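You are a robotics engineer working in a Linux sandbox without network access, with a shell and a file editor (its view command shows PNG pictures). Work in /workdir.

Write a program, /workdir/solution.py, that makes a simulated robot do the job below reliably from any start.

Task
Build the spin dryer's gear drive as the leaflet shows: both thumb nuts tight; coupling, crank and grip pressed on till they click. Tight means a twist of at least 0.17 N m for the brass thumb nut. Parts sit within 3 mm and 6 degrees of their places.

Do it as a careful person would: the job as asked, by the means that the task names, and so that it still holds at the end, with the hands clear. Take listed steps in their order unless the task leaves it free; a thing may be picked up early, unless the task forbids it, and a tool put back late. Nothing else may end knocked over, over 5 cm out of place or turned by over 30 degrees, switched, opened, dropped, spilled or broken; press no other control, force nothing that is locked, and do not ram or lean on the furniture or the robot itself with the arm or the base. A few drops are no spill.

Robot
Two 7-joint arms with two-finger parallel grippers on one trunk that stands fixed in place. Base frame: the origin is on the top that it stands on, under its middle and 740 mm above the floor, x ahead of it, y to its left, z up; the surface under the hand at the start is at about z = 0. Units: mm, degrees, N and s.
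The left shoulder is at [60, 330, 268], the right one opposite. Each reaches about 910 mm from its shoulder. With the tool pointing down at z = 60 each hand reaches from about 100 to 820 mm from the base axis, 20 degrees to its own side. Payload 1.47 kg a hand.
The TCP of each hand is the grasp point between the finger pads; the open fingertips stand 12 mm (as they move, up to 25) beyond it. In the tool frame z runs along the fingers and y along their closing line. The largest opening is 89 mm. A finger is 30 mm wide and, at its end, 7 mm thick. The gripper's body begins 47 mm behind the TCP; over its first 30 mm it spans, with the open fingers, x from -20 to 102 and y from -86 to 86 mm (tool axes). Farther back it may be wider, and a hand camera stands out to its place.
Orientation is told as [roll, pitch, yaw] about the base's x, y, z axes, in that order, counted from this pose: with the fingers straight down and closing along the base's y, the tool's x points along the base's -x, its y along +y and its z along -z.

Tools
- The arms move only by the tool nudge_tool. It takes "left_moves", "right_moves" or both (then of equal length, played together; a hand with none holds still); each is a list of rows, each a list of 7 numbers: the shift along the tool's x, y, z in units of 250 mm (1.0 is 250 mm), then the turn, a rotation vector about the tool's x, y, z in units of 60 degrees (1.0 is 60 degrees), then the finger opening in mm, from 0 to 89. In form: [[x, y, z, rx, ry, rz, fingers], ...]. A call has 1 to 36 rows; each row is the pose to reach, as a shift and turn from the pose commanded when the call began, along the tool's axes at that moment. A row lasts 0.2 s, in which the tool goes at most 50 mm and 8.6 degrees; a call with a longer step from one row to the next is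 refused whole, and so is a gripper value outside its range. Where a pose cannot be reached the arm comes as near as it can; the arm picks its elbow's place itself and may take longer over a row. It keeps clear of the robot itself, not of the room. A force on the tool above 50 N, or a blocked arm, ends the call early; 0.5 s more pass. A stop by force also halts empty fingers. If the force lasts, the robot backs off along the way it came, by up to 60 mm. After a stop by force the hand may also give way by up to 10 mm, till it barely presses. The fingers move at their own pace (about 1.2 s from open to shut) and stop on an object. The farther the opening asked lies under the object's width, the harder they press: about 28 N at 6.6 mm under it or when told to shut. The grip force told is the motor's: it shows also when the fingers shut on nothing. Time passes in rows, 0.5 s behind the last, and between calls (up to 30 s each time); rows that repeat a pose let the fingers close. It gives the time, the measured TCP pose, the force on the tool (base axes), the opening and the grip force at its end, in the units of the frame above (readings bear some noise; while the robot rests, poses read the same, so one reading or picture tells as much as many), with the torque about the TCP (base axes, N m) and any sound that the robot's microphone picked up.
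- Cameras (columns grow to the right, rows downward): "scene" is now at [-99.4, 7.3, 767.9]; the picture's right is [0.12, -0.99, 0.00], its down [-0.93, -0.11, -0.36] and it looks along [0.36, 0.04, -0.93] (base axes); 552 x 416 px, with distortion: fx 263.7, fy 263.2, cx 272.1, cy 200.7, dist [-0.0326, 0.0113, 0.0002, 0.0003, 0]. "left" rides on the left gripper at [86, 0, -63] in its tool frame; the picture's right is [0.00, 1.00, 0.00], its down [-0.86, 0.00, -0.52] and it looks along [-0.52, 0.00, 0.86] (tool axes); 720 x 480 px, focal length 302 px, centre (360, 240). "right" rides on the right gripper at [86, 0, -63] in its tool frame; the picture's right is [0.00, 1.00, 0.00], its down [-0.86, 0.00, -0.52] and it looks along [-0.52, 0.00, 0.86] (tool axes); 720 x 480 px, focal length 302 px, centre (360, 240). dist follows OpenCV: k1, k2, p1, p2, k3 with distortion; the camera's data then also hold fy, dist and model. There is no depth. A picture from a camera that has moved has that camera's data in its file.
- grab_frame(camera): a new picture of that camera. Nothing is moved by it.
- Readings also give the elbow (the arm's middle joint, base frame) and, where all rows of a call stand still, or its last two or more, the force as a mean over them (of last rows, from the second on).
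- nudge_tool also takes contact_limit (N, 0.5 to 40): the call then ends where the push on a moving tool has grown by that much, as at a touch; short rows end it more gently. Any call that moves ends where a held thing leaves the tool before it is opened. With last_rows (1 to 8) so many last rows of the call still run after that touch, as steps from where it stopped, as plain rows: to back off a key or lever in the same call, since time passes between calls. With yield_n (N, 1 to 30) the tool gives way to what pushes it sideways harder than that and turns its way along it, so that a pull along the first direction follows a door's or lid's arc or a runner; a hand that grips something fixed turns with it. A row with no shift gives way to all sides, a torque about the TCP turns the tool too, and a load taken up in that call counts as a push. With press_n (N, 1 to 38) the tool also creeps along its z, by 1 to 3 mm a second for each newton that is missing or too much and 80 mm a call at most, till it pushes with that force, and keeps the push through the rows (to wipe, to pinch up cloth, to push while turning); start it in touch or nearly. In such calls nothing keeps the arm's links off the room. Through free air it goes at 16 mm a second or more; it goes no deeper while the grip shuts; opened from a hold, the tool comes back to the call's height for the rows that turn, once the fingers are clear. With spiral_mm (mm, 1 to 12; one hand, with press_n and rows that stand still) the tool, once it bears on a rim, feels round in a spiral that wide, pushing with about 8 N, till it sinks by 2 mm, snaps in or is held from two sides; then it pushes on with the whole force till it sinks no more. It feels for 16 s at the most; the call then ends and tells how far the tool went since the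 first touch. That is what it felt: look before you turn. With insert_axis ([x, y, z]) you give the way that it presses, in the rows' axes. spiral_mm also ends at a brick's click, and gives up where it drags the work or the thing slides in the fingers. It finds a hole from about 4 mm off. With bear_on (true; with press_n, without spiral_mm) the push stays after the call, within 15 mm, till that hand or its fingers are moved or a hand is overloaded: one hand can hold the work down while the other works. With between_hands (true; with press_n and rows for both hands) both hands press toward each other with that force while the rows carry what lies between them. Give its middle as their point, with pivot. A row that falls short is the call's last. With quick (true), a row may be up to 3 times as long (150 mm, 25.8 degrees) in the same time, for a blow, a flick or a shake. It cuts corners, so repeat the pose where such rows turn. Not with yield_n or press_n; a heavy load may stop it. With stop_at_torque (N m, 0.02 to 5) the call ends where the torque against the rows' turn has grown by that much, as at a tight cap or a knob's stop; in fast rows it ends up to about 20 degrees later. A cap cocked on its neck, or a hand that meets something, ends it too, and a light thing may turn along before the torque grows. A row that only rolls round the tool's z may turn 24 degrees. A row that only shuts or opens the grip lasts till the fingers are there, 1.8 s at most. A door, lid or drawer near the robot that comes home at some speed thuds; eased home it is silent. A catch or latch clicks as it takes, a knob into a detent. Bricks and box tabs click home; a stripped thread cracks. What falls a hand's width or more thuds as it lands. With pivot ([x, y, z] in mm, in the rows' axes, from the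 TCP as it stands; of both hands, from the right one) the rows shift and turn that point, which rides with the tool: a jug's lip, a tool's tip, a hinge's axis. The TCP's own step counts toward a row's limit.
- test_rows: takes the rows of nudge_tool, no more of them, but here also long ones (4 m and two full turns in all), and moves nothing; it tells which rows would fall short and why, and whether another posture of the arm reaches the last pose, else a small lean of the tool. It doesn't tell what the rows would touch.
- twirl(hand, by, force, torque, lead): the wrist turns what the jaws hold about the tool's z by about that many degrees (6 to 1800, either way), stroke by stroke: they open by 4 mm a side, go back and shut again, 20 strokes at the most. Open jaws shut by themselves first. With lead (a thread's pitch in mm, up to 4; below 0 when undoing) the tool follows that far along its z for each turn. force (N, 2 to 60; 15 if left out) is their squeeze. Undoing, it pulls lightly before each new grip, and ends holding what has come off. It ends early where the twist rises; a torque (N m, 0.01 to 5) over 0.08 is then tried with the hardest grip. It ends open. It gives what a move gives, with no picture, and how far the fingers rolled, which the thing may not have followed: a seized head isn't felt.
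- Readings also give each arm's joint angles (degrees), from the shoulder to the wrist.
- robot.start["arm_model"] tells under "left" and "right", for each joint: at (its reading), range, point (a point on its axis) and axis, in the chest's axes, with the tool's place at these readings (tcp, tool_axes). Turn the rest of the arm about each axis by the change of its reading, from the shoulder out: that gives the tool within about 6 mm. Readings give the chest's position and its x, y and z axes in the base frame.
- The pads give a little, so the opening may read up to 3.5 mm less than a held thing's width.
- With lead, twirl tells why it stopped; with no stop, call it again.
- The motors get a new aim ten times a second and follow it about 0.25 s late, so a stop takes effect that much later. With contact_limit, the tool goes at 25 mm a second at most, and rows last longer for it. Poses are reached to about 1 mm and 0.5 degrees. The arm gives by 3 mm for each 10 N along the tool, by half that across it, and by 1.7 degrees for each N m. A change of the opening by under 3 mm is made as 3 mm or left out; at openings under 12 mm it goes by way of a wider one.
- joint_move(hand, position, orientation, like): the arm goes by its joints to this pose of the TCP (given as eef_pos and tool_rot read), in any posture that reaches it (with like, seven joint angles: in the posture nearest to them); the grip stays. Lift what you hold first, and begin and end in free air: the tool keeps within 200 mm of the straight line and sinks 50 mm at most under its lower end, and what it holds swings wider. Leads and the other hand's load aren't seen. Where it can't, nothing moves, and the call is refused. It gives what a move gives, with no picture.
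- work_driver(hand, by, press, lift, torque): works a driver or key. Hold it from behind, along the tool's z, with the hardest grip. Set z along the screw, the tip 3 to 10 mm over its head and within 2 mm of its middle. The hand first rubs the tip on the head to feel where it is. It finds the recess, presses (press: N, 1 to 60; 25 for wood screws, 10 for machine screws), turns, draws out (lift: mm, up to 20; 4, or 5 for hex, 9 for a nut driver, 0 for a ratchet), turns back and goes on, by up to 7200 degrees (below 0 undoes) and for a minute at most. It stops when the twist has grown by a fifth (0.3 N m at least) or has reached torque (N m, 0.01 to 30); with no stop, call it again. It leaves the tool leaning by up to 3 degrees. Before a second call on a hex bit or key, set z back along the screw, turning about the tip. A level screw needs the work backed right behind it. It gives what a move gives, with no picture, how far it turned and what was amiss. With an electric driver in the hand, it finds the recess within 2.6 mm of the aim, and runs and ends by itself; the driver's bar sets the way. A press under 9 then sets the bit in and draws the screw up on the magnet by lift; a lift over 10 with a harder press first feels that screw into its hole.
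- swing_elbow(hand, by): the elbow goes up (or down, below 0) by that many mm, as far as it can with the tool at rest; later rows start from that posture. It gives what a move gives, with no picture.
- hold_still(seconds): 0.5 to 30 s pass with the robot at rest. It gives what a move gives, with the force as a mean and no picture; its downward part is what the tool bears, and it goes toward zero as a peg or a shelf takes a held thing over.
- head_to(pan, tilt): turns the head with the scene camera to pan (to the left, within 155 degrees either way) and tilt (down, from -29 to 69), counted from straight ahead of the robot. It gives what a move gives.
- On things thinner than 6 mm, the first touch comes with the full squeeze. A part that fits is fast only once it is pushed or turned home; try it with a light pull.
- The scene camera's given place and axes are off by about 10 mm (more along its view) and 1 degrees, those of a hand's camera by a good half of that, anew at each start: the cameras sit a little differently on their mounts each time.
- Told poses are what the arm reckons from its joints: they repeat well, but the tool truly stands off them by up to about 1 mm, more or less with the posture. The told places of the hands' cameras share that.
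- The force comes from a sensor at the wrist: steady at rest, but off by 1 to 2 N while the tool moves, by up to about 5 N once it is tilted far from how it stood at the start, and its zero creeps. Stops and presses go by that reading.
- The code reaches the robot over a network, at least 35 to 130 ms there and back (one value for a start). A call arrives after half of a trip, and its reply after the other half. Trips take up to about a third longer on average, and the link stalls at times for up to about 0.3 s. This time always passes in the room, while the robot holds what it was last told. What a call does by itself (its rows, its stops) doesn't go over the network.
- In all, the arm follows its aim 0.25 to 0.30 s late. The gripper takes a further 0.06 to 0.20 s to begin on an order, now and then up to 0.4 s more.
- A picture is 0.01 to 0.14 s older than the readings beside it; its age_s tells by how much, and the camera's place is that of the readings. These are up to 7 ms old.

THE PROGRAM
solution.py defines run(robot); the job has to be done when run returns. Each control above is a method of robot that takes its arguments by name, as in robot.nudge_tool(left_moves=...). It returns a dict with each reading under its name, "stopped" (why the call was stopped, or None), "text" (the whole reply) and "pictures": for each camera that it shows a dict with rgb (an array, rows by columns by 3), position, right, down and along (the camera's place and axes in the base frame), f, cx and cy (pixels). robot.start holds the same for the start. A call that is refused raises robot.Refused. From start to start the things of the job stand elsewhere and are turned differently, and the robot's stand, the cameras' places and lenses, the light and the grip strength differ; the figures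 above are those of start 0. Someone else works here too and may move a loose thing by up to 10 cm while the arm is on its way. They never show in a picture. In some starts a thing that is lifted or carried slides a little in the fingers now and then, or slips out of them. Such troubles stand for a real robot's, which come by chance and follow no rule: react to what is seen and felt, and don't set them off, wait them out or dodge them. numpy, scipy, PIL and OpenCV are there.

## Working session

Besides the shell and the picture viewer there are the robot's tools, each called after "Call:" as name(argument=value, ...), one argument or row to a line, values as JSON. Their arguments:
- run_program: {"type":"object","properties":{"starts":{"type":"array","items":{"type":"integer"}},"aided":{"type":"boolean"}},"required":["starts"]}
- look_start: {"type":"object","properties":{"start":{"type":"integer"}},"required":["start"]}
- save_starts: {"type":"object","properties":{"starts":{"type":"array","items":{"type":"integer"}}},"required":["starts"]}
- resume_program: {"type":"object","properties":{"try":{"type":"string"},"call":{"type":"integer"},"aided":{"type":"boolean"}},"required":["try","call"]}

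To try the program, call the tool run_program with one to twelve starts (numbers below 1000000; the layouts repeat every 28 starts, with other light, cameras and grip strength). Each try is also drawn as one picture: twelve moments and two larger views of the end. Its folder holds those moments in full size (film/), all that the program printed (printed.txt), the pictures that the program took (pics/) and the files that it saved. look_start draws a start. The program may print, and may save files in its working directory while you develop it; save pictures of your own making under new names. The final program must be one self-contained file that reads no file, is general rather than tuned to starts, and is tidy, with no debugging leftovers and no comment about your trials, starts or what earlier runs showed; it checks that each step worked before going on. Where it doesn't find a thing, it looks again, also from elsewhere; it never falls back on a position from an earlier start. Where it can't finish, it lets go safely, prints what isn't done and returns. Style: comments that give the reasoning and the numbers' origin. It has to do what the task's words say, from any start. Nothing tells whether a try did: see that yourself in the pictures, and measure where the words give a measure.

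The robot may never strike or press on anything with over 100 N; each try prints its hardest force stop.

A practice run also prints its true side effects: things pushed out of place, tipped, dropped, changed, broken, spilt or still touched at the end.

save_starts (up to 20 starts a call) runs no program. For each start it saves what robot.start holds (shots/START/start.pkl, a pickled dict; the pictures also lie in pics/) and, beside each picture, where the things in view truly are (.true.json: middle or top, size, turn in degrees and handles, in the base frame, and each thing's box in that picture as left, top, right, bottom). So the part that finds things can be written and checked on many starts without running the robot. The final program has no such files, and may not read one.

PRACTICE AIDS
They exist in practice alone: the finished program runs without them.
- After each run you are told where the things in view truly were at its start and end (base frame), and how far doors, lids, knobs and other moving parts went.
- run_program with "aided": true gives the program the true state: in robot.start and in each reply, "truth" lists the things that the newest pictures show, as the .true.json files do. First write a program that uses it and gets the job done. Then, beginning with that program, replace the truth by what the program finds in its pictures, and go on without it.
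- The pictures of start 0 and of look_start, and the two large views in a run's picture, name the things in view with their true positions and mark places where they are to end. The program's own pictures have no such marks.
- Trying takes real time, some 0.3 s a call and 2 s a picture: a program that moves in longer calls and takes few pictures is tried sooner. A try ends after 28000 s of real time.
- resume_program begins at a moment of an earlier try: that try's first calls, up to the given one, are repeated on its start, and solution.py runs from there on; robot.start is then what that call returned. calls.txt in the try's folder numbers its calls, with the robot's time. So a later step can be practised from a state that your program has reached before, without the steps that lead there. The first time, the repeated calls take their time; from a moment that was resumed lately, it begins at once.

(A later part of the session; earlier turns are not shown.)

```bash
cd /workdir; cat src/i_fitting.py
```

```text
# ---------------------------------------------------------------------------------------------
# Building the drive
# ---------------------------------------------------------------------------------------------

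# For each part, from the stack of measured heights: x and z of its seat on the base (the grip's on
# the crank), how far above that its pin ends, and how far above it a light push may leave it.
SEATS = {
    "pinion": (PIN_X["pinion"], 12, 24, 2.5),
    "white": (PIN_X["white"], 12, 32.5, 2.5),
    "spacer": (PIN_X["yellow"], PLATE_TOP, 30, 2.5),
    "yellow": (PIN_X["yellow"], 23, 17, 2.5),
    "bridge": (0, PILLAR_TOP, 40.5, 2.5),
    "nut": (STUD_X, 52, 11, 8),  # its thread takes 6 mm above the bridge
    "coupling": (PIN_X["pinion"], 59, 9, 8.5),
    "crank": (PIN_X["yellow"], 74, 11, 6),
    "grip": (CRANK_ARM, 12.5, 25, 15),
}
PRESSED = {"coupling": 16, "crank": 12.2, "grip": 37.9}  # and the height on which to press them
FASTENED = ("nut", *PRESSED)
MESHES = {"white": ("pinion", 0), "yellow": ("white", 0.5)}  # its 12-toothed mate, its own phase


def fit_to_mount(part, G, width, within):
    """Whether the tool at G has a part by its proper hold, and along its axis to within that angle."""
    return tilt(G) > 180 - within and norm(G[:2, 3]) < 16 and width < part.kind.hold[0] + 5


class Fitter(Handler):
    TIGHT = 0.26  # N m: half as much again as the task asks, for the wrist reads to about 0.04

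    def __init__(self, robot):
        super().__init__(robot)
        self.aimed = False  # whether the crank has been seen to point as in the leaflet

    def part(self, key):
        return next(p for p in self.parts if p.key == key)

    def spin(self, T):
        return heading((inv(self.base.pose) @ T)[:, 0])

    def mark_spin(self, key):
        part = self.part(key)
        return np.angle(part.votes) / (2 * np.pi) * part.kind.mark[1]

    def seat(self, part):
        x, z = SEATS[part.key][:2]
        host = self.part("crank") if part.key == "grip" else self.base
        return host.pose @ shift(-x if part is self.part("nut") else x, 0, z)

    def spins(self, part):
        """The turns on its seat with which a part goes on."""
        if part.key in MESHES:
            # The mate stands towards +x: where it shows a tooth, this gear has to show a gap.
            mate, phase = MESHES[part.key]
            mate_teeth = (self.mark_spin(mate) - 180) / 30
            return (np.arange(round(360 / part.kind.pitch)) + 0.5 - mate_teeth - phase) * part.kind.pitch
        if part.key == "crank":
            return [180 + self.mark_spin("yellow")]
        return range(0, 360, 15) if part.kind.round else [0]

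    def rate_mounting(self, side, part, holds, width, most=36):
        """The worth of mounting a part, for each of these tool poses in its frame and each spin."""
        spins = self.spins(part)
        spins = spins[::max(1, len(spins) // most)]
        goals = [self.seat(part) @ turn(z=a) @ G for G in holds for a in spins]
        return self.rate(side, goals, width + 8, [part]).reshape(len(holds), -1)

    def next_holds(self, part, rest, side):
        width, holds = super().next_holds(part, rest, side)
        if tilt(rest) < 10 and not part.kind.round:  # the hand's turn on it is then its turn over the base
            holds = holds[[self.rate_mounting(side, part, holds, width).argmax()]]
        return width, holds

    def fit_arm(self, part):
        """The side whose arm can mount a part best, and the worth that is good enough for that."""
        width, holds, _ = grasps(part, shift(z=100), *part.kind.hold)
        holds = [G for G in holds if G[2, 2] < -0.99 and abs(G[1, 0]) < 0.01]
        best = {side: self.rate_mounting(side, part, holds, width, 12).max() for side in self.arms}
        side = max(best, key=best.get)
        if best[side] <= 0:
            raise Trouble(f"no hand can get to the {part.kind.name}'s place")
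        return side, min(8, 0.7 * best[side])

    def ways_to_take(self, part, fit_side, enough, cramped):
        """(merit, side, hold, width, opening): best such that it can be mounted as held, else set down better."""
        choices = []
        for (width, holds, drawbacks), side in itertools.product(all_grasps(part, cramped), self.arms):
            opening = width + (7 if cramped else 16)
            # A fallen part may lie against a pin, which would get between the fingers too.
            worth = self.rate(side, part.pose @ holds, (opening, width + 2) if part.fallen else opening, [part])
            far = norm(self.base.pose[:3, 3] - SHOULDER[side]) / 100  # the far arm has to push the other one aside
            plumb = [k for k, G in enumerate(holds)
                     if worth[k] >= enough and fit_to_mount(part, G, width, 5) and tilt(part.pose) < 10]
            mounting = self.rate_mounting(side, part, holds[plumb], width, 6).max(1) if plumb else []
            choices += [(100 + min(worth[k], m, 14) + (worth[k] + m) / 20 - far, side, holds[k], width, opening)
                        for k, m in zip(plumb, mounting) if m >= enough]
            if any(choice[0] > 50 for choice in choices):
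                continue
            places = self.spots(part, {side, fit_side})
            detour = far / 2 + 8 * (side != fit_side and tilt(part.pose) < 10)  # few places suit both arms
            for k in [k for k in np.argsort(drawbacks - worth) if worth[k] > 0][:12]:
                goals = places @ hovering(rest_for(part.kind, holds[k]), holds[k], width) @ holds[k]
                setting = self.rate(side, goals, width + 16, [part]).max()
                if setting > 0:
                    choices.append((min(worth[k], setting, 18) - drawbacks[k] - detour, side, holds[k], width, opening))
        return choices

    def pick(self, part, fit_side, enough):
        choices = self.ways_to_take(part, fit_side, enough, cramped=False)
        if not choices:
            self.attempt(self.scout)
            choices = self.ways_to_take(part, fit_side, enough, cramped=True)
        if not choices:
            return self.drag(part)
        whim = 4 * np.clip(len(part.stations) - 2, 0, 3)  # if it has been moved in vain, other grasps get their turn
        _, side, *grasp = max(choices, key=lambda choice: choice[0] + whim * RANDOM.random())
        self.take(self.arms[side], part, *grasp)

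    def gets_shut_in(self, part, side):
        """Whether a part can be taken now, but not once the drive has grown beside it."""
        if part.pose is None or norm((part.pose - self.base.pose)[:3, 3]) > 220:
            return False
        self.planned = [(p.body, self.seat(p) @ turn(z=self.spins(p)[0])) for p in self.parts[:self.parts.index(part)]]
        later = self.ways_to_take(part, side, np.inf, cramped=False)
        self.planned = []
        return not later and bool(self.ways_to_take(part, side, np.inf, cramped=True))

    def move_out(self, part, side):
        """Do whatever comes next to get a part into the open."""
        if self.loaded_arm():
            self.set_down(self.loaded_arm(), side)
        elif part.pose is None:
            self.look_for(part)
        else:
            self.pick(part, side, np.inf)

    def look_for(self, part):
        """Find a lost part. One that fell may lie on anything near, or may have dropped onto its pin."""
        places = [at for at in [*part.trail[::-1], self.base.pose[:3, 3]]
                  if part.fallen and all(norm((at - done)[:2]) > 90 for done in part.circled)]
        if not places:
            part.circled = []
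            return self.search([self.study(arm) for arm in self.arms.values()
                                if part.trail and norm(arm.pose[:3, 3] - part.last_place) < 300])
        part.circled.append(places[0])
        views = self.circle(places[0])
        on_top = [(score * self.credit(key, T), key, T) for view in views for score, key, T in self.spot(view, [part])]
        on_pin = [self.seat(part) @ shift(z=up) @ turn(z=self.spins(part)[0]) for up in (0, SEATS[part.key][3] - 2)]
        found = free_sightings(views, part.key, places[0], self.things(), [T for *_, T in on_top] + on_pin)
        score, T = max(((score * self.credit(part.key, T), T) for score, T in found), key=lambda one: one[0], default=(0, None))
        if score < self.SURE:  # if it has rolled far, only one picture may show it
            self.assign([one for one in on_top if one[0] > self.SURE], [part])
            return
        self.settle(part, T)
        on = inv(self.seat(part)) @ part.pose
        if norm(on[:2, 3]) < 3 and tilt(on) < 8 and on[2, 3] < SEATS[part.key][3] + 2.5:
            self.inspect(views[-1], part)
            part.done = part.key not in FASTENED

    def regard_base(self, view, hiding=()):
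        """Measure the base, and with it what is on it, as this arm in this posture sees it."""
        placed = [p for p in self.parts if p.placed]
        fixed = [p for p in placed if p.done and p.key not in ("crank", "grip")]
        # The base is screwed down, so each fit begins amid the earlier ones and their errors don't add up.
        self.base_fits.append(self.base.pose)
        usual = np.median(self.base_fits[1:] or self.base_fits, axis=0)
        reset = shift(*usual[:2, 3]) @ turn(z=heading(usual[:, 0])) @ inv(self.base.pose)
        T = view.fit(FITTINGS, reset @ self.base.pose, [1, 1, 0.3, 0, 0, 0.3],
                     riders=[(p.kind.plain, reset @ self.seat(p)) for p in fixed],
                     others=[*hiding, *[(p.body, p.pose) for p in placed if p not in fixed]])
        for p in placed + [self.base]:
            p.pose = T @ inv(self.base.pose) @ p.pose
        for part in [p for p in placed if p.kind.mark]:
            self.regard_mark(view, part, [*hiding, *self.things([part])])

    def regard_mark(self, view, part, others):
        """Teeth are faint in one picture, so all pictures vote on them, the newer ones more."""
        (mark, pitch), shares = part.kind.mark, np.arange(8) / 8
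        fits = [view.match(mark, framed(self.base.pose, part.pose) @ turn(z=s * pitch), others) for s in shares]
        part.votes = 0.7 * part.votes + np.dot(fits, np.exp(2j * np.pi * shares))

    def regard_crank(self, view, hiding):
        """The crank turns freely and sags on its shaft by 2 or 3 degrees, which moves its pin."""
        crank = self.part("crank")
        others = [*hiding, *self.things([crank, self.part("grip")])]
        seat = framed(turn(z=heading(crank.pose[:, 0])), self.seat(crank))
        fits = [view.fit(crank.body, seat @ turn(z=a) @ turn(y=sag), [0.5, 0, 0, 0, 2, 3], seat, others, reach=4)
                for a in (0, -3, 3, -6, 6) for sag in (1, 3.5)]
        crank.pose = max(fits, key=lambda U: view.match(crank.body, U, others))

    def mount(self, arm, spin):
        part, (_, _, entry, slack) = arm.load[0], SEATS[arm.load[0].key]

        def goal(up=0.0):
            return self.seat(part) @ shift(z=up) @ turn(z=spin) @ inv(arm.load[1])

        part.attempts += 1
        self.come_over(arm, goal())
        stands = [goal(entry + 12)]
        if part.key == "bridge":  # right over its place it would hide the whole base
            stands = [stands[0] @ shift(y=y) for y in (-45, 45)]
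        arm.go(stands[np.argmax(self.rate(arm.side, stands, arm.opening))], mm=5, contact_limit=6)
        view = arm.look()
        hiding = [(part.body, self.regard_load(arm, view))]
        self.regard_base(view, hiding)
        if part.key == "grip":
            self.regard_crank(view, hiding)
        if norm((goal(entry + 12) - arm.pose)[:2, 3]) > 5:
            arm.go(goal(entry + 12), mm=5, contact_limit=6)
        arm.go(goal(entry + 3), mm=2, degrees=4, contact_limit=6)
        arm.clicked = False
        self.insert(arm, goal()[2, 3], slack)
        if part.key == "crank":  # the leaflet has it point over the nut; the gears turn with it
            self.twist(arm, np.linspace(0, wrap(180 - self.spin(arm.pose @ arm.load[1])), 12).clip(-45, 45), repeat=2)
        if part.key in PRESSED:  # above about 22 N a part slides in the fingers
            arm.push(19, arm.pose[2, 3] - goal()[2, 3] + 8)
        self.feel_load(arm)
        part.pose = framed(turn(z=heading((arm.pose @ arm.load[1])[:, 0])), self.seat(part))
        part.placed, part.votes, part.done, arm.load = True, 0j, arm.clicked, None
        arm.set_fingers(arm.opening + 8)
        self.leave(arm)
        if not part.done:
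            self.inspect(arm.look(), part)
            part.done = part.key not in FASTENED

    def twist(self, arm, angles, repeat=0, **options):
        """Turn the load about its own axis."""
        held = arm.load[1]
        arm.play([arm.pose @ held @ turn(z=a) @ inv(held) for a in [*angles] + [angles[-1]] * repeat], **options)

    def insert(self, arm, seat_z, slack):
        """Lower the load onto its pin, feeling for the pin and for the gaps between teeth."""
        part = arm.load[0]
        swing = {"white": 7, "yellow": 6, "bridge": 1, "crank": 14}.get(part.key, 4)  # over half a tooth
        for wide, way in itertools.product((1, 2, 1), ("lower", "spiral", "twist")):
            if way == "lower":
                way_down = self.seat(part)[:3, 2] * (seat_z - 3 - arm.pose[2, 3])
                arm.line(shift(*way_down) @ arm.pose, mm=2, contact_limit=4)
            elif way == "spiral":
                arm.play([arm.pose] * 3, press_n=8, spiral_mm=1 + wide)
            else:
                self.twist(arm, wide * swing * np.sin(np.linspace(0, 2 * np.pi, 25)), press_n=5)
            self.feel_load(arm)
            # The arm gives by 0.3 mm for each newton, which its readings don't show.
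            if arm.pose[2, 3] - seat_z < slack or arm.clicked:
                return
        raise Trouble(f"the {part.kind.name} won't go on")

    def inspect(self, view, part):
        """See that a part is on its pin, and how far above its seat."""
        part.placed = False
        self.regard_base(view, [(part.body, part.pose)])
        if part.key == "grip":
            self.regard_crank(view, [(part.body, part.pose)])
        others, seat, (*_, slack) = self.things([part]), self.seat(part), SEATS[part.key]
        stand = seat @ turn(z=heading((inv(seat) @ part.pose)[:, 0])) @ turn(y=2 * (part.key == "crank"))
        loose = [1, 1, 3, 1, 1, 3] if part.key == "grip" else [0.4, 0.4, 3, 0, 2 * (part.key == "crank"), 3]
        fits = [view.fit(part.body, stand @ shift(z=up), loose, stand, others, reach=reach)
                for up in np.arange(0, slack + 10, 3) for reach in (4, 10)]
        T = max(fits, key=lambda U: view.match(part.body, U, others))
        if view.match(part.body, T, others) < self.THERE:
            part.lose(T[:3, 3], fallen=True)
            raise Trouble(f"the {part.kind.name} is not on its pin")
        part.pose, height = T, T[2, 3] - seat[2, 3]
        if height > slack + 2.5:  # a picture from above tells a height to about that
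            raise Trouble(f"the {part.kind.name} sits too high")
        part.placed = True
        if part.kind.mark:
            self.regard_mark(view, part, others)
        return height

    def find_again(self, view, part, first):
        if part.placed:
            self.inspect(view, part)
        else:
            super().find_again(view, part, first)

    def best_hand(self, part, goals, opening):
        worth = {side: self.rate(side, goals, opening, [part]) for side in self.arms}
        # A hand that is over the part already may as well stay as it is.
        _, side, k = max((w - min(norm(self.arms[side].pose - above(goals[k], self.RISE)), 30) / 10, side, k)
                         for side in worth for k, w in enumerate(worth[side]))
        if worth[side][k] <= 0:
            raise Trouble(f"no hand can get to the {part.kind.name}")
        return self.arms[side], goals[k]

    def press(self, part):
        """Press a part home with the shut fingertips, which lie across one of the coupling's dogs."""
        goals = [part.pose @ turn(z=a) @ shift(z=PRESSED[part.key] + 4 + fingertip(0)) @ TOOL_DOWN
                 for a in range(30, 360, 60)]
        arm, goal = self.best_hand(part, goals, 0)
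        self.reach_for(arm, part, goal, 0, looks=1)
        arm.clicked = False
        arm.line(shift(z=-10) @ arm.pose, mm=1.5, contact_limit=4)
        arm.push(44, SEATS[part.key][3] + 3)  # the robot stops by itself at 50 N
        part.done = arm.clicked
        self.leave(arm)
        if not part.done:
            raise Trouble(f"the {part.kind.name} has not clicked")

    def free_rolls(self, arm, nut, opening):
        """The ends of the longest stroke, of up to 168 degrees, that wrist and room allow."""
        rolls = np.arange(-168, 169, 12)
        Q = arm.joints + np.outer(SENSE[arm.side] * rolls, np.eye(7)[6])
        free = (abs(Q[:, 6]) < 165) & (self.air(arm.side, Q, hand_balls(opening), [nut], close=True).min(1) > 4)
        first = rolls[~free & (rolls < 0)].max(initial=-180) + 12
        last = rolls[~free & (rolls > 0)].min(initial=180) - 12
        stroke = min(last - first, 168)
        if stroke < 36:
            raise Trouble("there is no room to turn the nut")
        first = np.clip(-stroke // 2, first, last - stroke)
        self.make_room(arm, Q[(rolls >= first) & (rolls <= first + stroke)])
        return first, first + stroke

    def screw(self, nut):
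        """Run a nut down in quick strokes, then tighten it with the hardest grip."""
        width, low, _ = nut.kind.hold
        goals = [nut.pose @ turn(z=a) @ shift(z=low + fingertip(width)) @ TOOL_DOWN for a in range(0, 360, 15)]
        arm, goal = self.best_hand(nut, goals, width + 9)
        self.reach_for(arm, nut, goal, width + 9)
        roll, (first, last) = 0, self.free_rolls(arm, nut, width + 13)
        turns, push = SEATS["nut"][3] + 1, 0.6  # the thread's pitch is 1 mm; the push, in mm, makes about 2 N

        def grip_anew(back, rise):
            shares = np.linspace(0, 1, int(np.ceil(abs(back) / 24)) + 1).tolist() + [1] * 3
            arm.play([arm.pose @ shift(z=-s * rise) @ turn(z=s * back) for s in shares], [width + 9] * (len(shares) - 1) + [0])
            if arm.stopped or abs(arm.opening - width) > 3:
                raise Trouble(f"the fingers lost the nut: {arm.stopped}")

        for k in range(int(360 * turns / (last - first)) + 1):
            grip_anew(first - roll, push if k else 0)
            start, stroke = arm.pose, last - first
            shares = np.linspace(0, 1, int(np.ceil(stroke / 24)) + 1)[1:].tolist() + [1]
            arm.play([start @ shift(z=s * (stroke / 360 + push)) @ turn(z=s * stroke) for s in shares], stop_at_torque=0.15)
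            roll = first + (heading((inv(start) @ arm.pose)[:, 0]) + 6) % 360 - 6
            if arm.stopped:
                break
        for _ in range(4):
            grip_anew(first - roll, 0)
            start = arm.pose
            twist = arm.tighten(min(last - first, 90), self.TIGHT)
            roll = first + heading((inv(start) @ arm.pose)[:, 0])
            if twist > 0.8 * self.TIGHT:
                break
        else:
            nut.placed = False  # its thread has not taken: it is lifted off and set on anew
            raise Trouble("the nut does not get tight")
        self.leave(arm)
        nut.done = self.inspect(arm.look(), nut) < 3.5
        if not nut.done:
            raise Trouble("the nut binds before it is down")

    def advance(self, part):
        """Do whatever comes next for this part."""
        arm = self.loaded_arm()
        if part.placed:
            return self.screw(part) if part.key == "nut" else self.press(part)
        if part.pose is None and not arm:
            return self.look_for(part)
        fit_side, enough = self.fit_arm(part)
        if not arm:
            return self.pick(part, fit_side, enough)
        G = inv(arm.load[1])
        worth = self.rate_mounting(arm.side, part, [G], arm.opening)[0]
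        # A part that lay aslant may have shifted as the fingers shut: it is stood up and taken anew.
        sits_well = fit_to_mount(part, G, arm.opening, 12) and tilt(part.lay) < 10
        if sits_well and worth.max() >= 0.6 * enough and part.attempts < 2:
            self.mount(arm, self.spins(part)[np.argmax(worth)])
        else:
            self.set_down(arm, fit_side)

    def aim_crank(self, play):
        """See whether the crank points over the nut, as in the leaflet; if not, turn it by its grip."""
        grip, crank = self.part("grip"), self.part("crank")
        width, low, _ = grip.kind.hold
        goals = [shift(*self.seat(grip)[:3, 3]) @ turn(z=a) @ shift(z=low + 5 + fingertip(width)) @ TOOL_DOWN
                 for a in range(0, 360, 15)]
        arm, goal = self.best_hand(grip, goals, width + 16)
        self.reach_for(arm, grip, goal, width + 16, looks=0)
        view, before = arm.look(), self.seat(grip)
        self.regard_base(view)
        self.regard_crank(view, [(grip.body, before)])
        grip.pose, miss = self.seat(grip), wrap(180 - self.spin(crank.pose))
        self.aimed = abs(miss) < 2 + play / 3  # the task's 3 mm at the grip are 2.8 degrees
        if self.aimed:
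            return
        arm.go(shift(*(grip.pose - before)[:3, 3]) @ goal, mm=5, contact_limit=6)
        arm.set_fingers(0)
        shaft = self.seat(crank)
        swing = shaft @ turn(z=miss + np.sign(miss) * play) @ inv(shaft)
        arm.line(framed(arm.pose, swing @ arm.pose), mm=2, contact_limit=8)
        crank.pose, grip.pose = swing @ crank.pose, swing @ grip.pose
        self.leave(arm)

    def attempt(self, step, *arguments):
        """Do a step; if it goes wrong, say why, get the hands clear and return the reason."""
        try:
            step(*arguments)
        except (Trouble, self.robot.Refused) as trouble:
            print(trouble)
            if isinstance(trouble, Blocked) and "held thing" not in str(trouble):
                self.shunned.append(self.errand)
            if step != self.leave:
                for arm in self.arms.values():
                    self.attempt(self.leave, arm)
            return str(trouble)

    def persist(self, finished, most, step, *arguments):
        """Repeat a step till finished(), so many times at most, and not beyond ten alike troubles."""
        troubles, self.shunned = [], []
        while not finished() and len(troubles) < most and all(troubles.count(one) < 10 for one in troubles if one):
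            troubles.append(self.attempt(step, *arguments))
        return finished()

    def build(self):
        if all(self.attempt(self.survey) for _ in range(2)):
            return
        near_side = min(SHOULDER, key=lambda side: norm(SHOULDER[side] - self.base.pose[:3, 3]))
        for part in self.parts[1:]:
            if self.gets_shut_in(part, near_side):
                self.persist(lambda: part.stations and part.pose is not None, 12, self.move_out, part, near_side)
                self.let_go()
        for part in self.parts:
            # A part takes two to ten steps; one that has rolled into a corner, many more.
            if not self.persist(lambda: part.done, 80, self.advance, part):
                return
            part.pose = framed(part.pose, self.seat(part))
        for play in np.linspace(0, 2, 6):  # the pins' play can swallow a small turn, so each goes a little farther
            if not self.aimed:
                self.attempt(self.aim_crank, play)

    def let_go(self):
        """Leave nothing in the hands: failing a better place, a part is lowered right where it is."""
        for arm in self.arms.values():
            for _ in range(3):
                if arm.load:
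                    self.attempt(self.set_down, arm, arm.side)
            if arm.load:
                arm.clear_z, arm.load = arm.pose[2, 3], None
                arm.line(shift(z=-arm.clear_z) @ arm.pose, mm=5, contact_limit=4)
                arm.set_fingers(arm.opening + 16)
                self.attempt(self.leave, arm)
```

```bash
cd /workdir; ls runs/057_start250; wc -l runs/057_start250/calls.txt; tail -40 runs/057_start250/calls.txt | cut -c1-220; ls runs/057_start250/pics | wc -l
```

```text
calls.txt
film.png
printed.txt
solution.py
1044 runs/057_start250/calls.txt
1005 2401.9 s grab_frame
1006 2406.5 s nudge_tool
1007 2409.2 s nudge_tool
1008 2412.2 s nudge_tool
1009 2413.4 s nudge_tool
1010 2415.9 s nudge_tool
1011 2417.0 s joint_move
1012 2418.7 s nudge_tool
1013 2418.8 s grab_frame
1014 2421.4 s joint_move
1015 2421.6 s grab_frame
1016 2424.1 s joint_move
1017 2424.2 s grab_frame
1018 2427.0 s joint_move
1019 2427.2 s grab_frame
1020 2438.0 s nudge_tool
1021 2444.1 s joint_move
1022 2444.2 s grab_frame
1023 2448.8 s nudge_tool
1024 2451.5 s nudge_tool
1025 2454.6 s nudge_tool
1026 2455.8 s nudge_tool
1027 2458.3 s nudge_tool
1028 2459.4 s joint_move
1029 2461.1 s nudge_tool
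1030 2461.2 s grab_frame
1031 2463.8 s joint_move
1032 2464.0 s grab_frame
1033 2466.5 s joint_move
1034 2466.6 s grab_frame
1035 2469.4 s joint_move
1036 2469.6 s grab_frame
1037 2480.7 s nudge_tool
1038 2486.8 s joint_move
1039 2486.9 s grab_frame
1040 2491.5 s nudge_tool
1041 2494.1 s nudge_tool
1042 2497.2 s nudge_tool
1043 2498.4 s nudge_tool
1044 2500.9 s nudge_tool
0ls: cannot access 'runs/057_start250/pics': No such file or directory
```

```bash
cd /workdir; awk '{printf "%s", ($4=="nudge_tool"?"n":($4=="joint_move"?"j":($4=="grab_frame"?"G":"?")))} NR%50==0{print "  <-" NR " " $2}' runs/057_start250/calls.txt; echo; cat dev/x_common.py; cat dev/x3.py; ls dev | tr '\n' ' '
```

```text
nnjGjGjGGjGjjjGjGjjjGjGnjjjjjjGnGnnGnnjjjjjjjjjjnG  <-50 108.0
nnnnGnjjjjjjGnGnnGnnjjjjjnGnnnnGnjjjjGnGnnGnnjjjjj  <-100 201.0
jjjjjjjnGnnnnnjjGnGnnGnnjjjjjnGnnnnGnjjjGnGnnGnnjj  <-150 290.0
jjjjjnGnnnnnGnjjGnGnnGnnjjjjjjjnGnnnnnGnjGnGnnGnnj  <-200 384.1
jjjjjjjnGnnnnGnjjGnGnnnnnnnnnnnnnnnnnnnnnnnnnnnn?n  <-250 515.9
GnjGnGnnGnnjjjjjjnGnnnnGnjGnGnnnnnnnnnnnnnnnnnnnnn  <-300 627.6
nnnnnnn?nGnjjGnGnnGnnjjjjjjjjjjnGnnnnnnnnnnnnnjjGn  <-350 737.7
GnnGnnjjjjjjnGjGjGjjjjjGjjjjjjjjjjjGnjjjjGnnnnnjjn  <-400 851.0
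GjGjGjGnjGnnnnnjnGjGjGjGnjGnnnnnjnGjGjGjGnjGnnnnnj  <-450 981.4
nGjGjGjGnjGnnnnnjnGjGjGjGnjGnnnnnjnGjGjGjGnjGnnnnn  <-500 1109.3
jnGjGjGjGnjGnnnnnjnGjGjGjGnjGnnnnnjnGjGjGjGnjGnnnn  <-550 1235.1
njnGjGjGjGnjGnnnnnjnGjGjGjGnjGnnnnnjnGjGjGjGnjGnnn  <-600 1364.7
nnjnGjGjGjGnjGnnnnnjnGjGjGjGnjGnnnnnjnGjGjGjGnjGnn  <-650 1497.2
nnnjnGjGjGjGnjGnnnnnjnGjGjGjGnjGnnnnnjnGjGjGjGnjGn  <-700 1624.7
nnnnjnGjGjGjGnjGnnnnnjnGjGjGjGnjGnnnnnjnGjGjGjGnjG  <-750 1751.1
nnnnnjnGjGjGjGnjGnnnnnjnGjGjGjGnjGnnnnnjnGjGjGjGnj  <-800 1884.0
GnnnnnjnGjGjGjGnjGnnnnnjnGjGjGjGnjGnnnnnjnGjGjGjGn  <-850 2009.5
jGnnnnnjnGjGjGjGnjGnnnnnjnGjGjGjGnjGnnnnnjnGjGjGjG  <-900 2128.0
njGnnnnnjnGjGjGjGnjGnnnnnjnGjGjGjGnjGnnnnnjnGjGjGj  <-950 2256.8
GnjGnnnnnjnGjGjGjGnjGnnnnnjnGjGjGjGnjGnnnnnjnGjGjG  <-1000 2382.0
jGnjGnnnnnjnGjGjGjGnjGnnnnnjnGjGjGjGnjGnnnnn

# ---- development only
import pickle,time,os
np.set_printoptions(precision=2,suppress=True,linewidth=170)
NAMES={'red pinion':'pinion','white double gear':'white','black spacer':'spacer','yellow crank gear':'yellow','silver bridge plate':'bridge','brass thumb nut':'nut','green coupling':'coupling','grey crank':'crank','black crank grip':'grip'}
LOG=open('log.txt','w')
def log(*a): print(*a,file=LOG,flush=True)
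def _pack(r):
    r=dict(r); r['pictures']={k:{**p,'rgb':cv2.imencode('.png',p['rgb'],[cv2.IMWRITE_PNG_COMPRESSION,1])[1]} for k,p in (r.get('pictures') or {}).items()}; return r
def _unpack(r):
    if isinstance(r,str): return r
    r=dict(r); r['pictures']={k:{**p,'rgb':cv2.imdecode(p['rgb'],1)} for k,p in r['pictures'].items()}; return r
def tape(folder):
    out=[]
    with open(folder+'/tape.pkl','rb') as f:
        while True:
            try: out.append(pickle.load(f))
            except EOFError: return out
class Spy:
    """Logs and records calls; with /workdir/dev/resume.txt ('folder call') the first calls come from that try's tape."""
    def __init__(s,r,old=None):
        s.r=r; s.Refused=r.Refused; s.n=0; s.old=old or []; s.out=open('tape.pkl','wb')
        if old is None and 'arm_model' not in r.start or old is None and r.start['time_s']>0:
            folder,n=open('/workdir/dev/resume.txt').read().split(); s.old=tape('/workdir/runs/'+folder)[:int(n)+1]
        s.start=_unpack(s.old[0][1]) if s.old else r.start
        s.truth=s.start.get('truth'); pickle.dump(('start',_pack(s.start)),s.out)
    def __getattr__(s,name):
        def call(**kw):
            s.n+=1; f1=lambda v:' '.join('%g'%x for x in np.round(np.ravel(v),1)+0.)
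            short=' '.join(f'{k[0]}{len(v)}[{f1(np.array(v[-1])*[250,250,250,60,60,60,1])}]' if k.endswith('_moves') else f'{k}={f1(v) if isinstance(v,list) else v}' for k,v in kw.items() if k not in('like','position','orientation'))
            if s.n<len(s.old):
                if s.old[s.n][0]!=name: log('TAPE MISMATCH',s.n,name,s.old[s.n][0]); raise SystemExit('tape mismatch')
                r=_unpack(s.old[s.n][1])
            else:
                try: r=getattr(s.r,name)(**kw)
                except s.Refused as x: r=str(x)
            pickle.dump((name,r if isinstance(r,str) else _pack(r)),s.out); s.out.flush()
            if isinstance(r,str): log('#%d'%s.n,name,short,kw.get('position'),kw.get('orientation'),'REFUSED',r); raise s.Refused(r)
            if r.get('truth'): s.truth=r['truth']
            h=kw.get('hand') or ('left' if 'left_moves' in kw else 'right')
            if 'time_s' in r:
                extra=[l for l in r['text'].split('\n') if not l.startswith(('time_s','left_','right_','chest','head pan','left joints allow','right joints allow')) and l!=r['stopped']]
                st=(r['stopped'] or '').replace('the force on the tool changed by as much as was asked','touch').split('; the commanded pose')[0].replace('stopped in ','')
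                log('#%d'%s.n,name[:5],short,'| t%.0f'%r['time_s'],f1(r[h+'_eef_pos']),'/',f1(r[h+'_tool_rot']),'F',f1(r[h+'_force']),'Tz',r[h+'_wrist_torque'][2],'w',r[h+'_grip_width'],r[h+'_grip_force'],('q '+f1(np.round(r[h+'_joint angles']))) if name=='joint_move' else '','STOP '+st if st else '',' | '.join(extra)[:500])
            else: log('#%d'%s.n,name[:5],short,r['text'][:300] if name!='grab_frame' else '')
            return r
        return call

import traceback
exec(open('/workdir/dev/draw.py').read())
def show(T): return 'None' if T is None else f'{T[:3,3].round(1)} y{heading(T[:,0]):.1f} t{tilt(T):.1f}'
N=[0]
def save(b,v,items,name,others=()):
    name=f'{b.robot.n:03d}_{name}'
    try: tile([draw(v,items,3,20,others=others),draw(v,items,3,20,others=others,dots=False)],name+'.png')
    except Exception as e: log('draw',e)
    pickle.dump(dict(rgb=v.rgb,pose=v.pose,tool=v.tool,side=[k for k,a in b.arms.items() if getattr(a,'view',None) is v][0] if any(getattr(a,'view',None) is v for a in b.arms.values()) else None,items=[T for _,T in items],opening=[a.opening for a in b.arms.values()],all=[(p.key,p.pose,p.placed) for p in [b.base]+b.parts]),open(name+'.pkl','wb'))
def truth(b,part,T):
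    if not b.robot.truth or T is None: return ''
    c=carry(T,part.body.middle)
    ts=[t for t in b.robot.truth if NAMES.get(t['name'])==part.key]
    if not ts: return 'TRUTH unseen'
    t=min(ts,key=lambda t:norm(np.array(t['centre'])-c))
    return f"TRUTH d{(c-np.array(t['centre'])).round(1)} y{t['yaw']} t{t['tilt']} z{t['foot_top_z']}"
_look=Arm.look
def look(s,picture=None):
    s.view=_look(s,picture); return s.view
Arm.look=look
_print=print
def print(*a,**k):
    if 'file' in k: _print(*a,**k)
    else: _print('!!',*a,file=LOG,flush=True)
class Dev(Fitter):
    def find_again(s,view,part,first):
        T0=part.pose
        if part.placed: return super().find_again(view,part,first)
        try: super().find_again(view,part,first)
        finally:
            T=T0 if part.pose is None else part.pose; o=s.things([part])
            log('  seen',part.key,show(part.pose),'d',(T-T0)[:2,3].round(1),'m%.2f'%view.match(part.body,T,o),truth(s,part,T)); save(s,view,[(part.body,T)],part.key+'_seen',o)
    def take(s,arm,part,G,width,opening):
        log('TAKE',part.key,arm.side,G[:3,3].round(1),'lean %.0f'%(180-tilt(G)),'rate %.1f'%s.rate(arm.side,[part.pose@G],opening,[part])[0],'cpu %.0f'%time.process_time())
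        super().take(arm,part,G,width,opening); h=arm.load[1]; T=arm.view.tool@h
        log('  held',h[:3,3].round(1),'m%.2f'%arm.view.match(part.body,T),truth(s,part,T)); save(s,arm.view,[(part.body,T)],part.key+'_shut')
    def regard_load(s,arm,view):
        part,h0=arm.load
        try: T=super().regard_load(arm,view)
        except Trouble: save(s,view,[(part.body,view.tool@h0)],part.key+'_loadbad'); log(truth(s,part,view.tool@h0)); raise
        log('  load',arm.load[1][:3,3].round(1),turn_of(arm.load[1]@inv(h0)).round(1),'m%.2f'%view.match(part.body,T),truth(s,part,T)); save(s,view,[(part.body,T)],part.key+'_load'); return T
    def regard_base(s,view,hiding=()):
        super().regard_base(view,hiding); log('  base',show(s.base.pose),'m%.2f'%view.match(FITTINGS,s.base.pose,[*hiding,*s.things([s.base])]),' '.join(f'{p.key}:{s.mark_spin(p.key):.0f}({abs(p.votes):.2f})' for p in s.parts if p.placed and p.kind.mark))
    def regard_crank(s,view,hiding):
        super().regard_crank(view,hiding); c=s.part('crank'); log('  crank',show(inv(s.seat(c))@c.pose),'m%.2f'%view.match(c.body,c.pose,hiding)); save(s,view,[(c.body,c.pose)],'crank_on',hiding)
    def mount(s,arm,spin):
        part=arm.load[0]; log('MOUNT',part.key,'spin %.0f'%spin,'rate %.1f'%s.rate(arm.side,[s.seat(part)@turn(z=spin)@inv(arm.load[1])],arm.opening+8)[0]); super().mount(arm,spin)
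    def insert(s,arm,z,slack):
        p=arm.pose; log('  insert to z %.1f'%z); super().insert(arm,z,slack); log('  gap %.1f'%(arm.pose[2,3]-z),'side',(arm.pose-p)[:2,3].round(1))
    def set_down(s,arm,side): log('SETDOWN',arm.load[0].key,side); super().set_down(arm,side)
    def inspect(s,view,part):
        T0=part.pose
        try: return super().inspect(view,part)
        finally:
            T=T0 if part.pose is None else part.pose; o=s.things([part])
            log('  INSPECT',part.key,show(inv(s.seat(part))@T),'m%.2f'%view.match(part.body,T,o),truth(s,part,T)); save(s,view,[(part.body,T)],part.key+'_after',o)
    def screw(s,nut): log('SCREW'); super().screw(nut)
    def press(s,part): log('PRESS',part.key); super().press(part)
    def search(s,views=()):
        s.searches=getattr(s,'searches',0)+1
        if s.searches>CAP-5: raise RuntimeError('too many searches')
        log('SEARCH'); super().search(views); log('  found',' '.join(p.key+str(p.pose[:2,3].round())+('' if tilt(p.pose)<5 else 't%.0f'%tilt(p.pose)) for p in [s.base]+s.parts if p.pose is not None and not p.placed))
    def attempt(s,step,*a):
        r=super().attempt(step,*a); s.troubles=getattr(s,'troubles',0)+bool(r)
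        if s.troubles>CAP: raise RuntimeError('too many troubles')
        return r
    def drag(s,part): log('DRAG',part.key); super().drag(part)
    def aim_crank(s,leeway): log("AIM",leeway); super().aim_crank(leeway)
    def circle(s,place):
        log('CIRCLE',place.round()); views=super().circle(place); s.circ=(views,place,s.things()); return views
_fs=free_sightings
def free_sightings(views,kind,near,others,on_top):
    t0=time.process_time(); res=_fs(views,kind,near,others,on_top); score,T=max(res,key=lambda o:o[0],default=(0,None)); b=BENCH[0]; part=b.part(kind)
    log('  FREE',kind,'%.2f'%score,show(T),'on base',show(None if T is None else inv(b.base.pose)@T),truth(b,part,T),'%.0fs'%(time.process_time()-t0))
    name=f'{b.robot.n:03d}_{kind}_free'
    pickle.dump(dict(views=[(cv2.imencode('.png',v.rgb)[1],v.pose,v.tool,v.f,v.centre,np.packbits(v.blind),np.packbits(v.top)) for v in views],kind=kind,near=near,on_top=on_top,T=T,truth=b.robot.truth,
        things=[(p.key,p.pose) for p in [b.base]+b.parts if p.pose is not None]+[('rest',U) for _,U in b.rest]),open(name+'.pkl','wb'))
    if T is not None: tile([draw(v,[(part.body,T)],2,40,others=others) for v in views],name+'.png')
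    return res
BENCH=[]; CAP=45
def run(robot):
    robot=Spy(robot); b=Dev(robot); BENCH.append(b)
    try: b.build(); b.let_go()
    except Exception: _print('\n'.join(l for l in traceback.format_exc().split('\n') if '^^' not in l)[-500:])
    _print('done:',sum(p.done for p in b.parts),'troubles',getattr(b,'troubles',0),'cpu %.0f'%time.process_time())
bases.pkl build.sh cal0.pkl cal1.pkl cov0.py cov1.py cov2.py crop.py dr.py draw.py dv.py e_head.py ed.py ex1.py ex2.py ex3.py ex4.py ex5.py fv.py g1.py g10.py g11.py g12.py g13.py g14.py g16.py g17.py g18.py g19.py g2.py g20.py g21.py g22.py g22s.py g23.py g24.py g25.py g3.py g30.py g31.py g32.py g33.py g34.py g35.py g36.py g37.py g38.py g39.py g4.py g40.py g41.py g42.py g5.py g6.py g7.py g8.py g9.py geo1.py geo2.py geo3.py geo4.py geo5.py geo6.py hull.pkl k1.py k2.py kin0.py lib0.py looks.py m.py m2.py m3.py m4.py m5.py m6.py m7.py m8.py m9.py mkviews.py mm.py mock.py mont.py mont0.png mont1.png mont2.png mp.py p1.py p10.py p11.py p12.py p2.py p3.py p4.py p4.sh p5.py p6.py p7.py p8.py p9.py pics.py r1.py r2.py r3.py r4.py replay.py resume.txt s1.py s2.py s3.py seg.sh skip.txt state.py sv.py sv2.py t1.py t2.py t3.py t4.py t5.py t6.py t7.py tr.sh trs.sh truth.py v.png v2.png v3.png vis0.py vw.py w.png w2.png x1.py x2.py x3.py x4.py x5.py x6.py x7.py x8.py x_common.py x_room0.py 
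```

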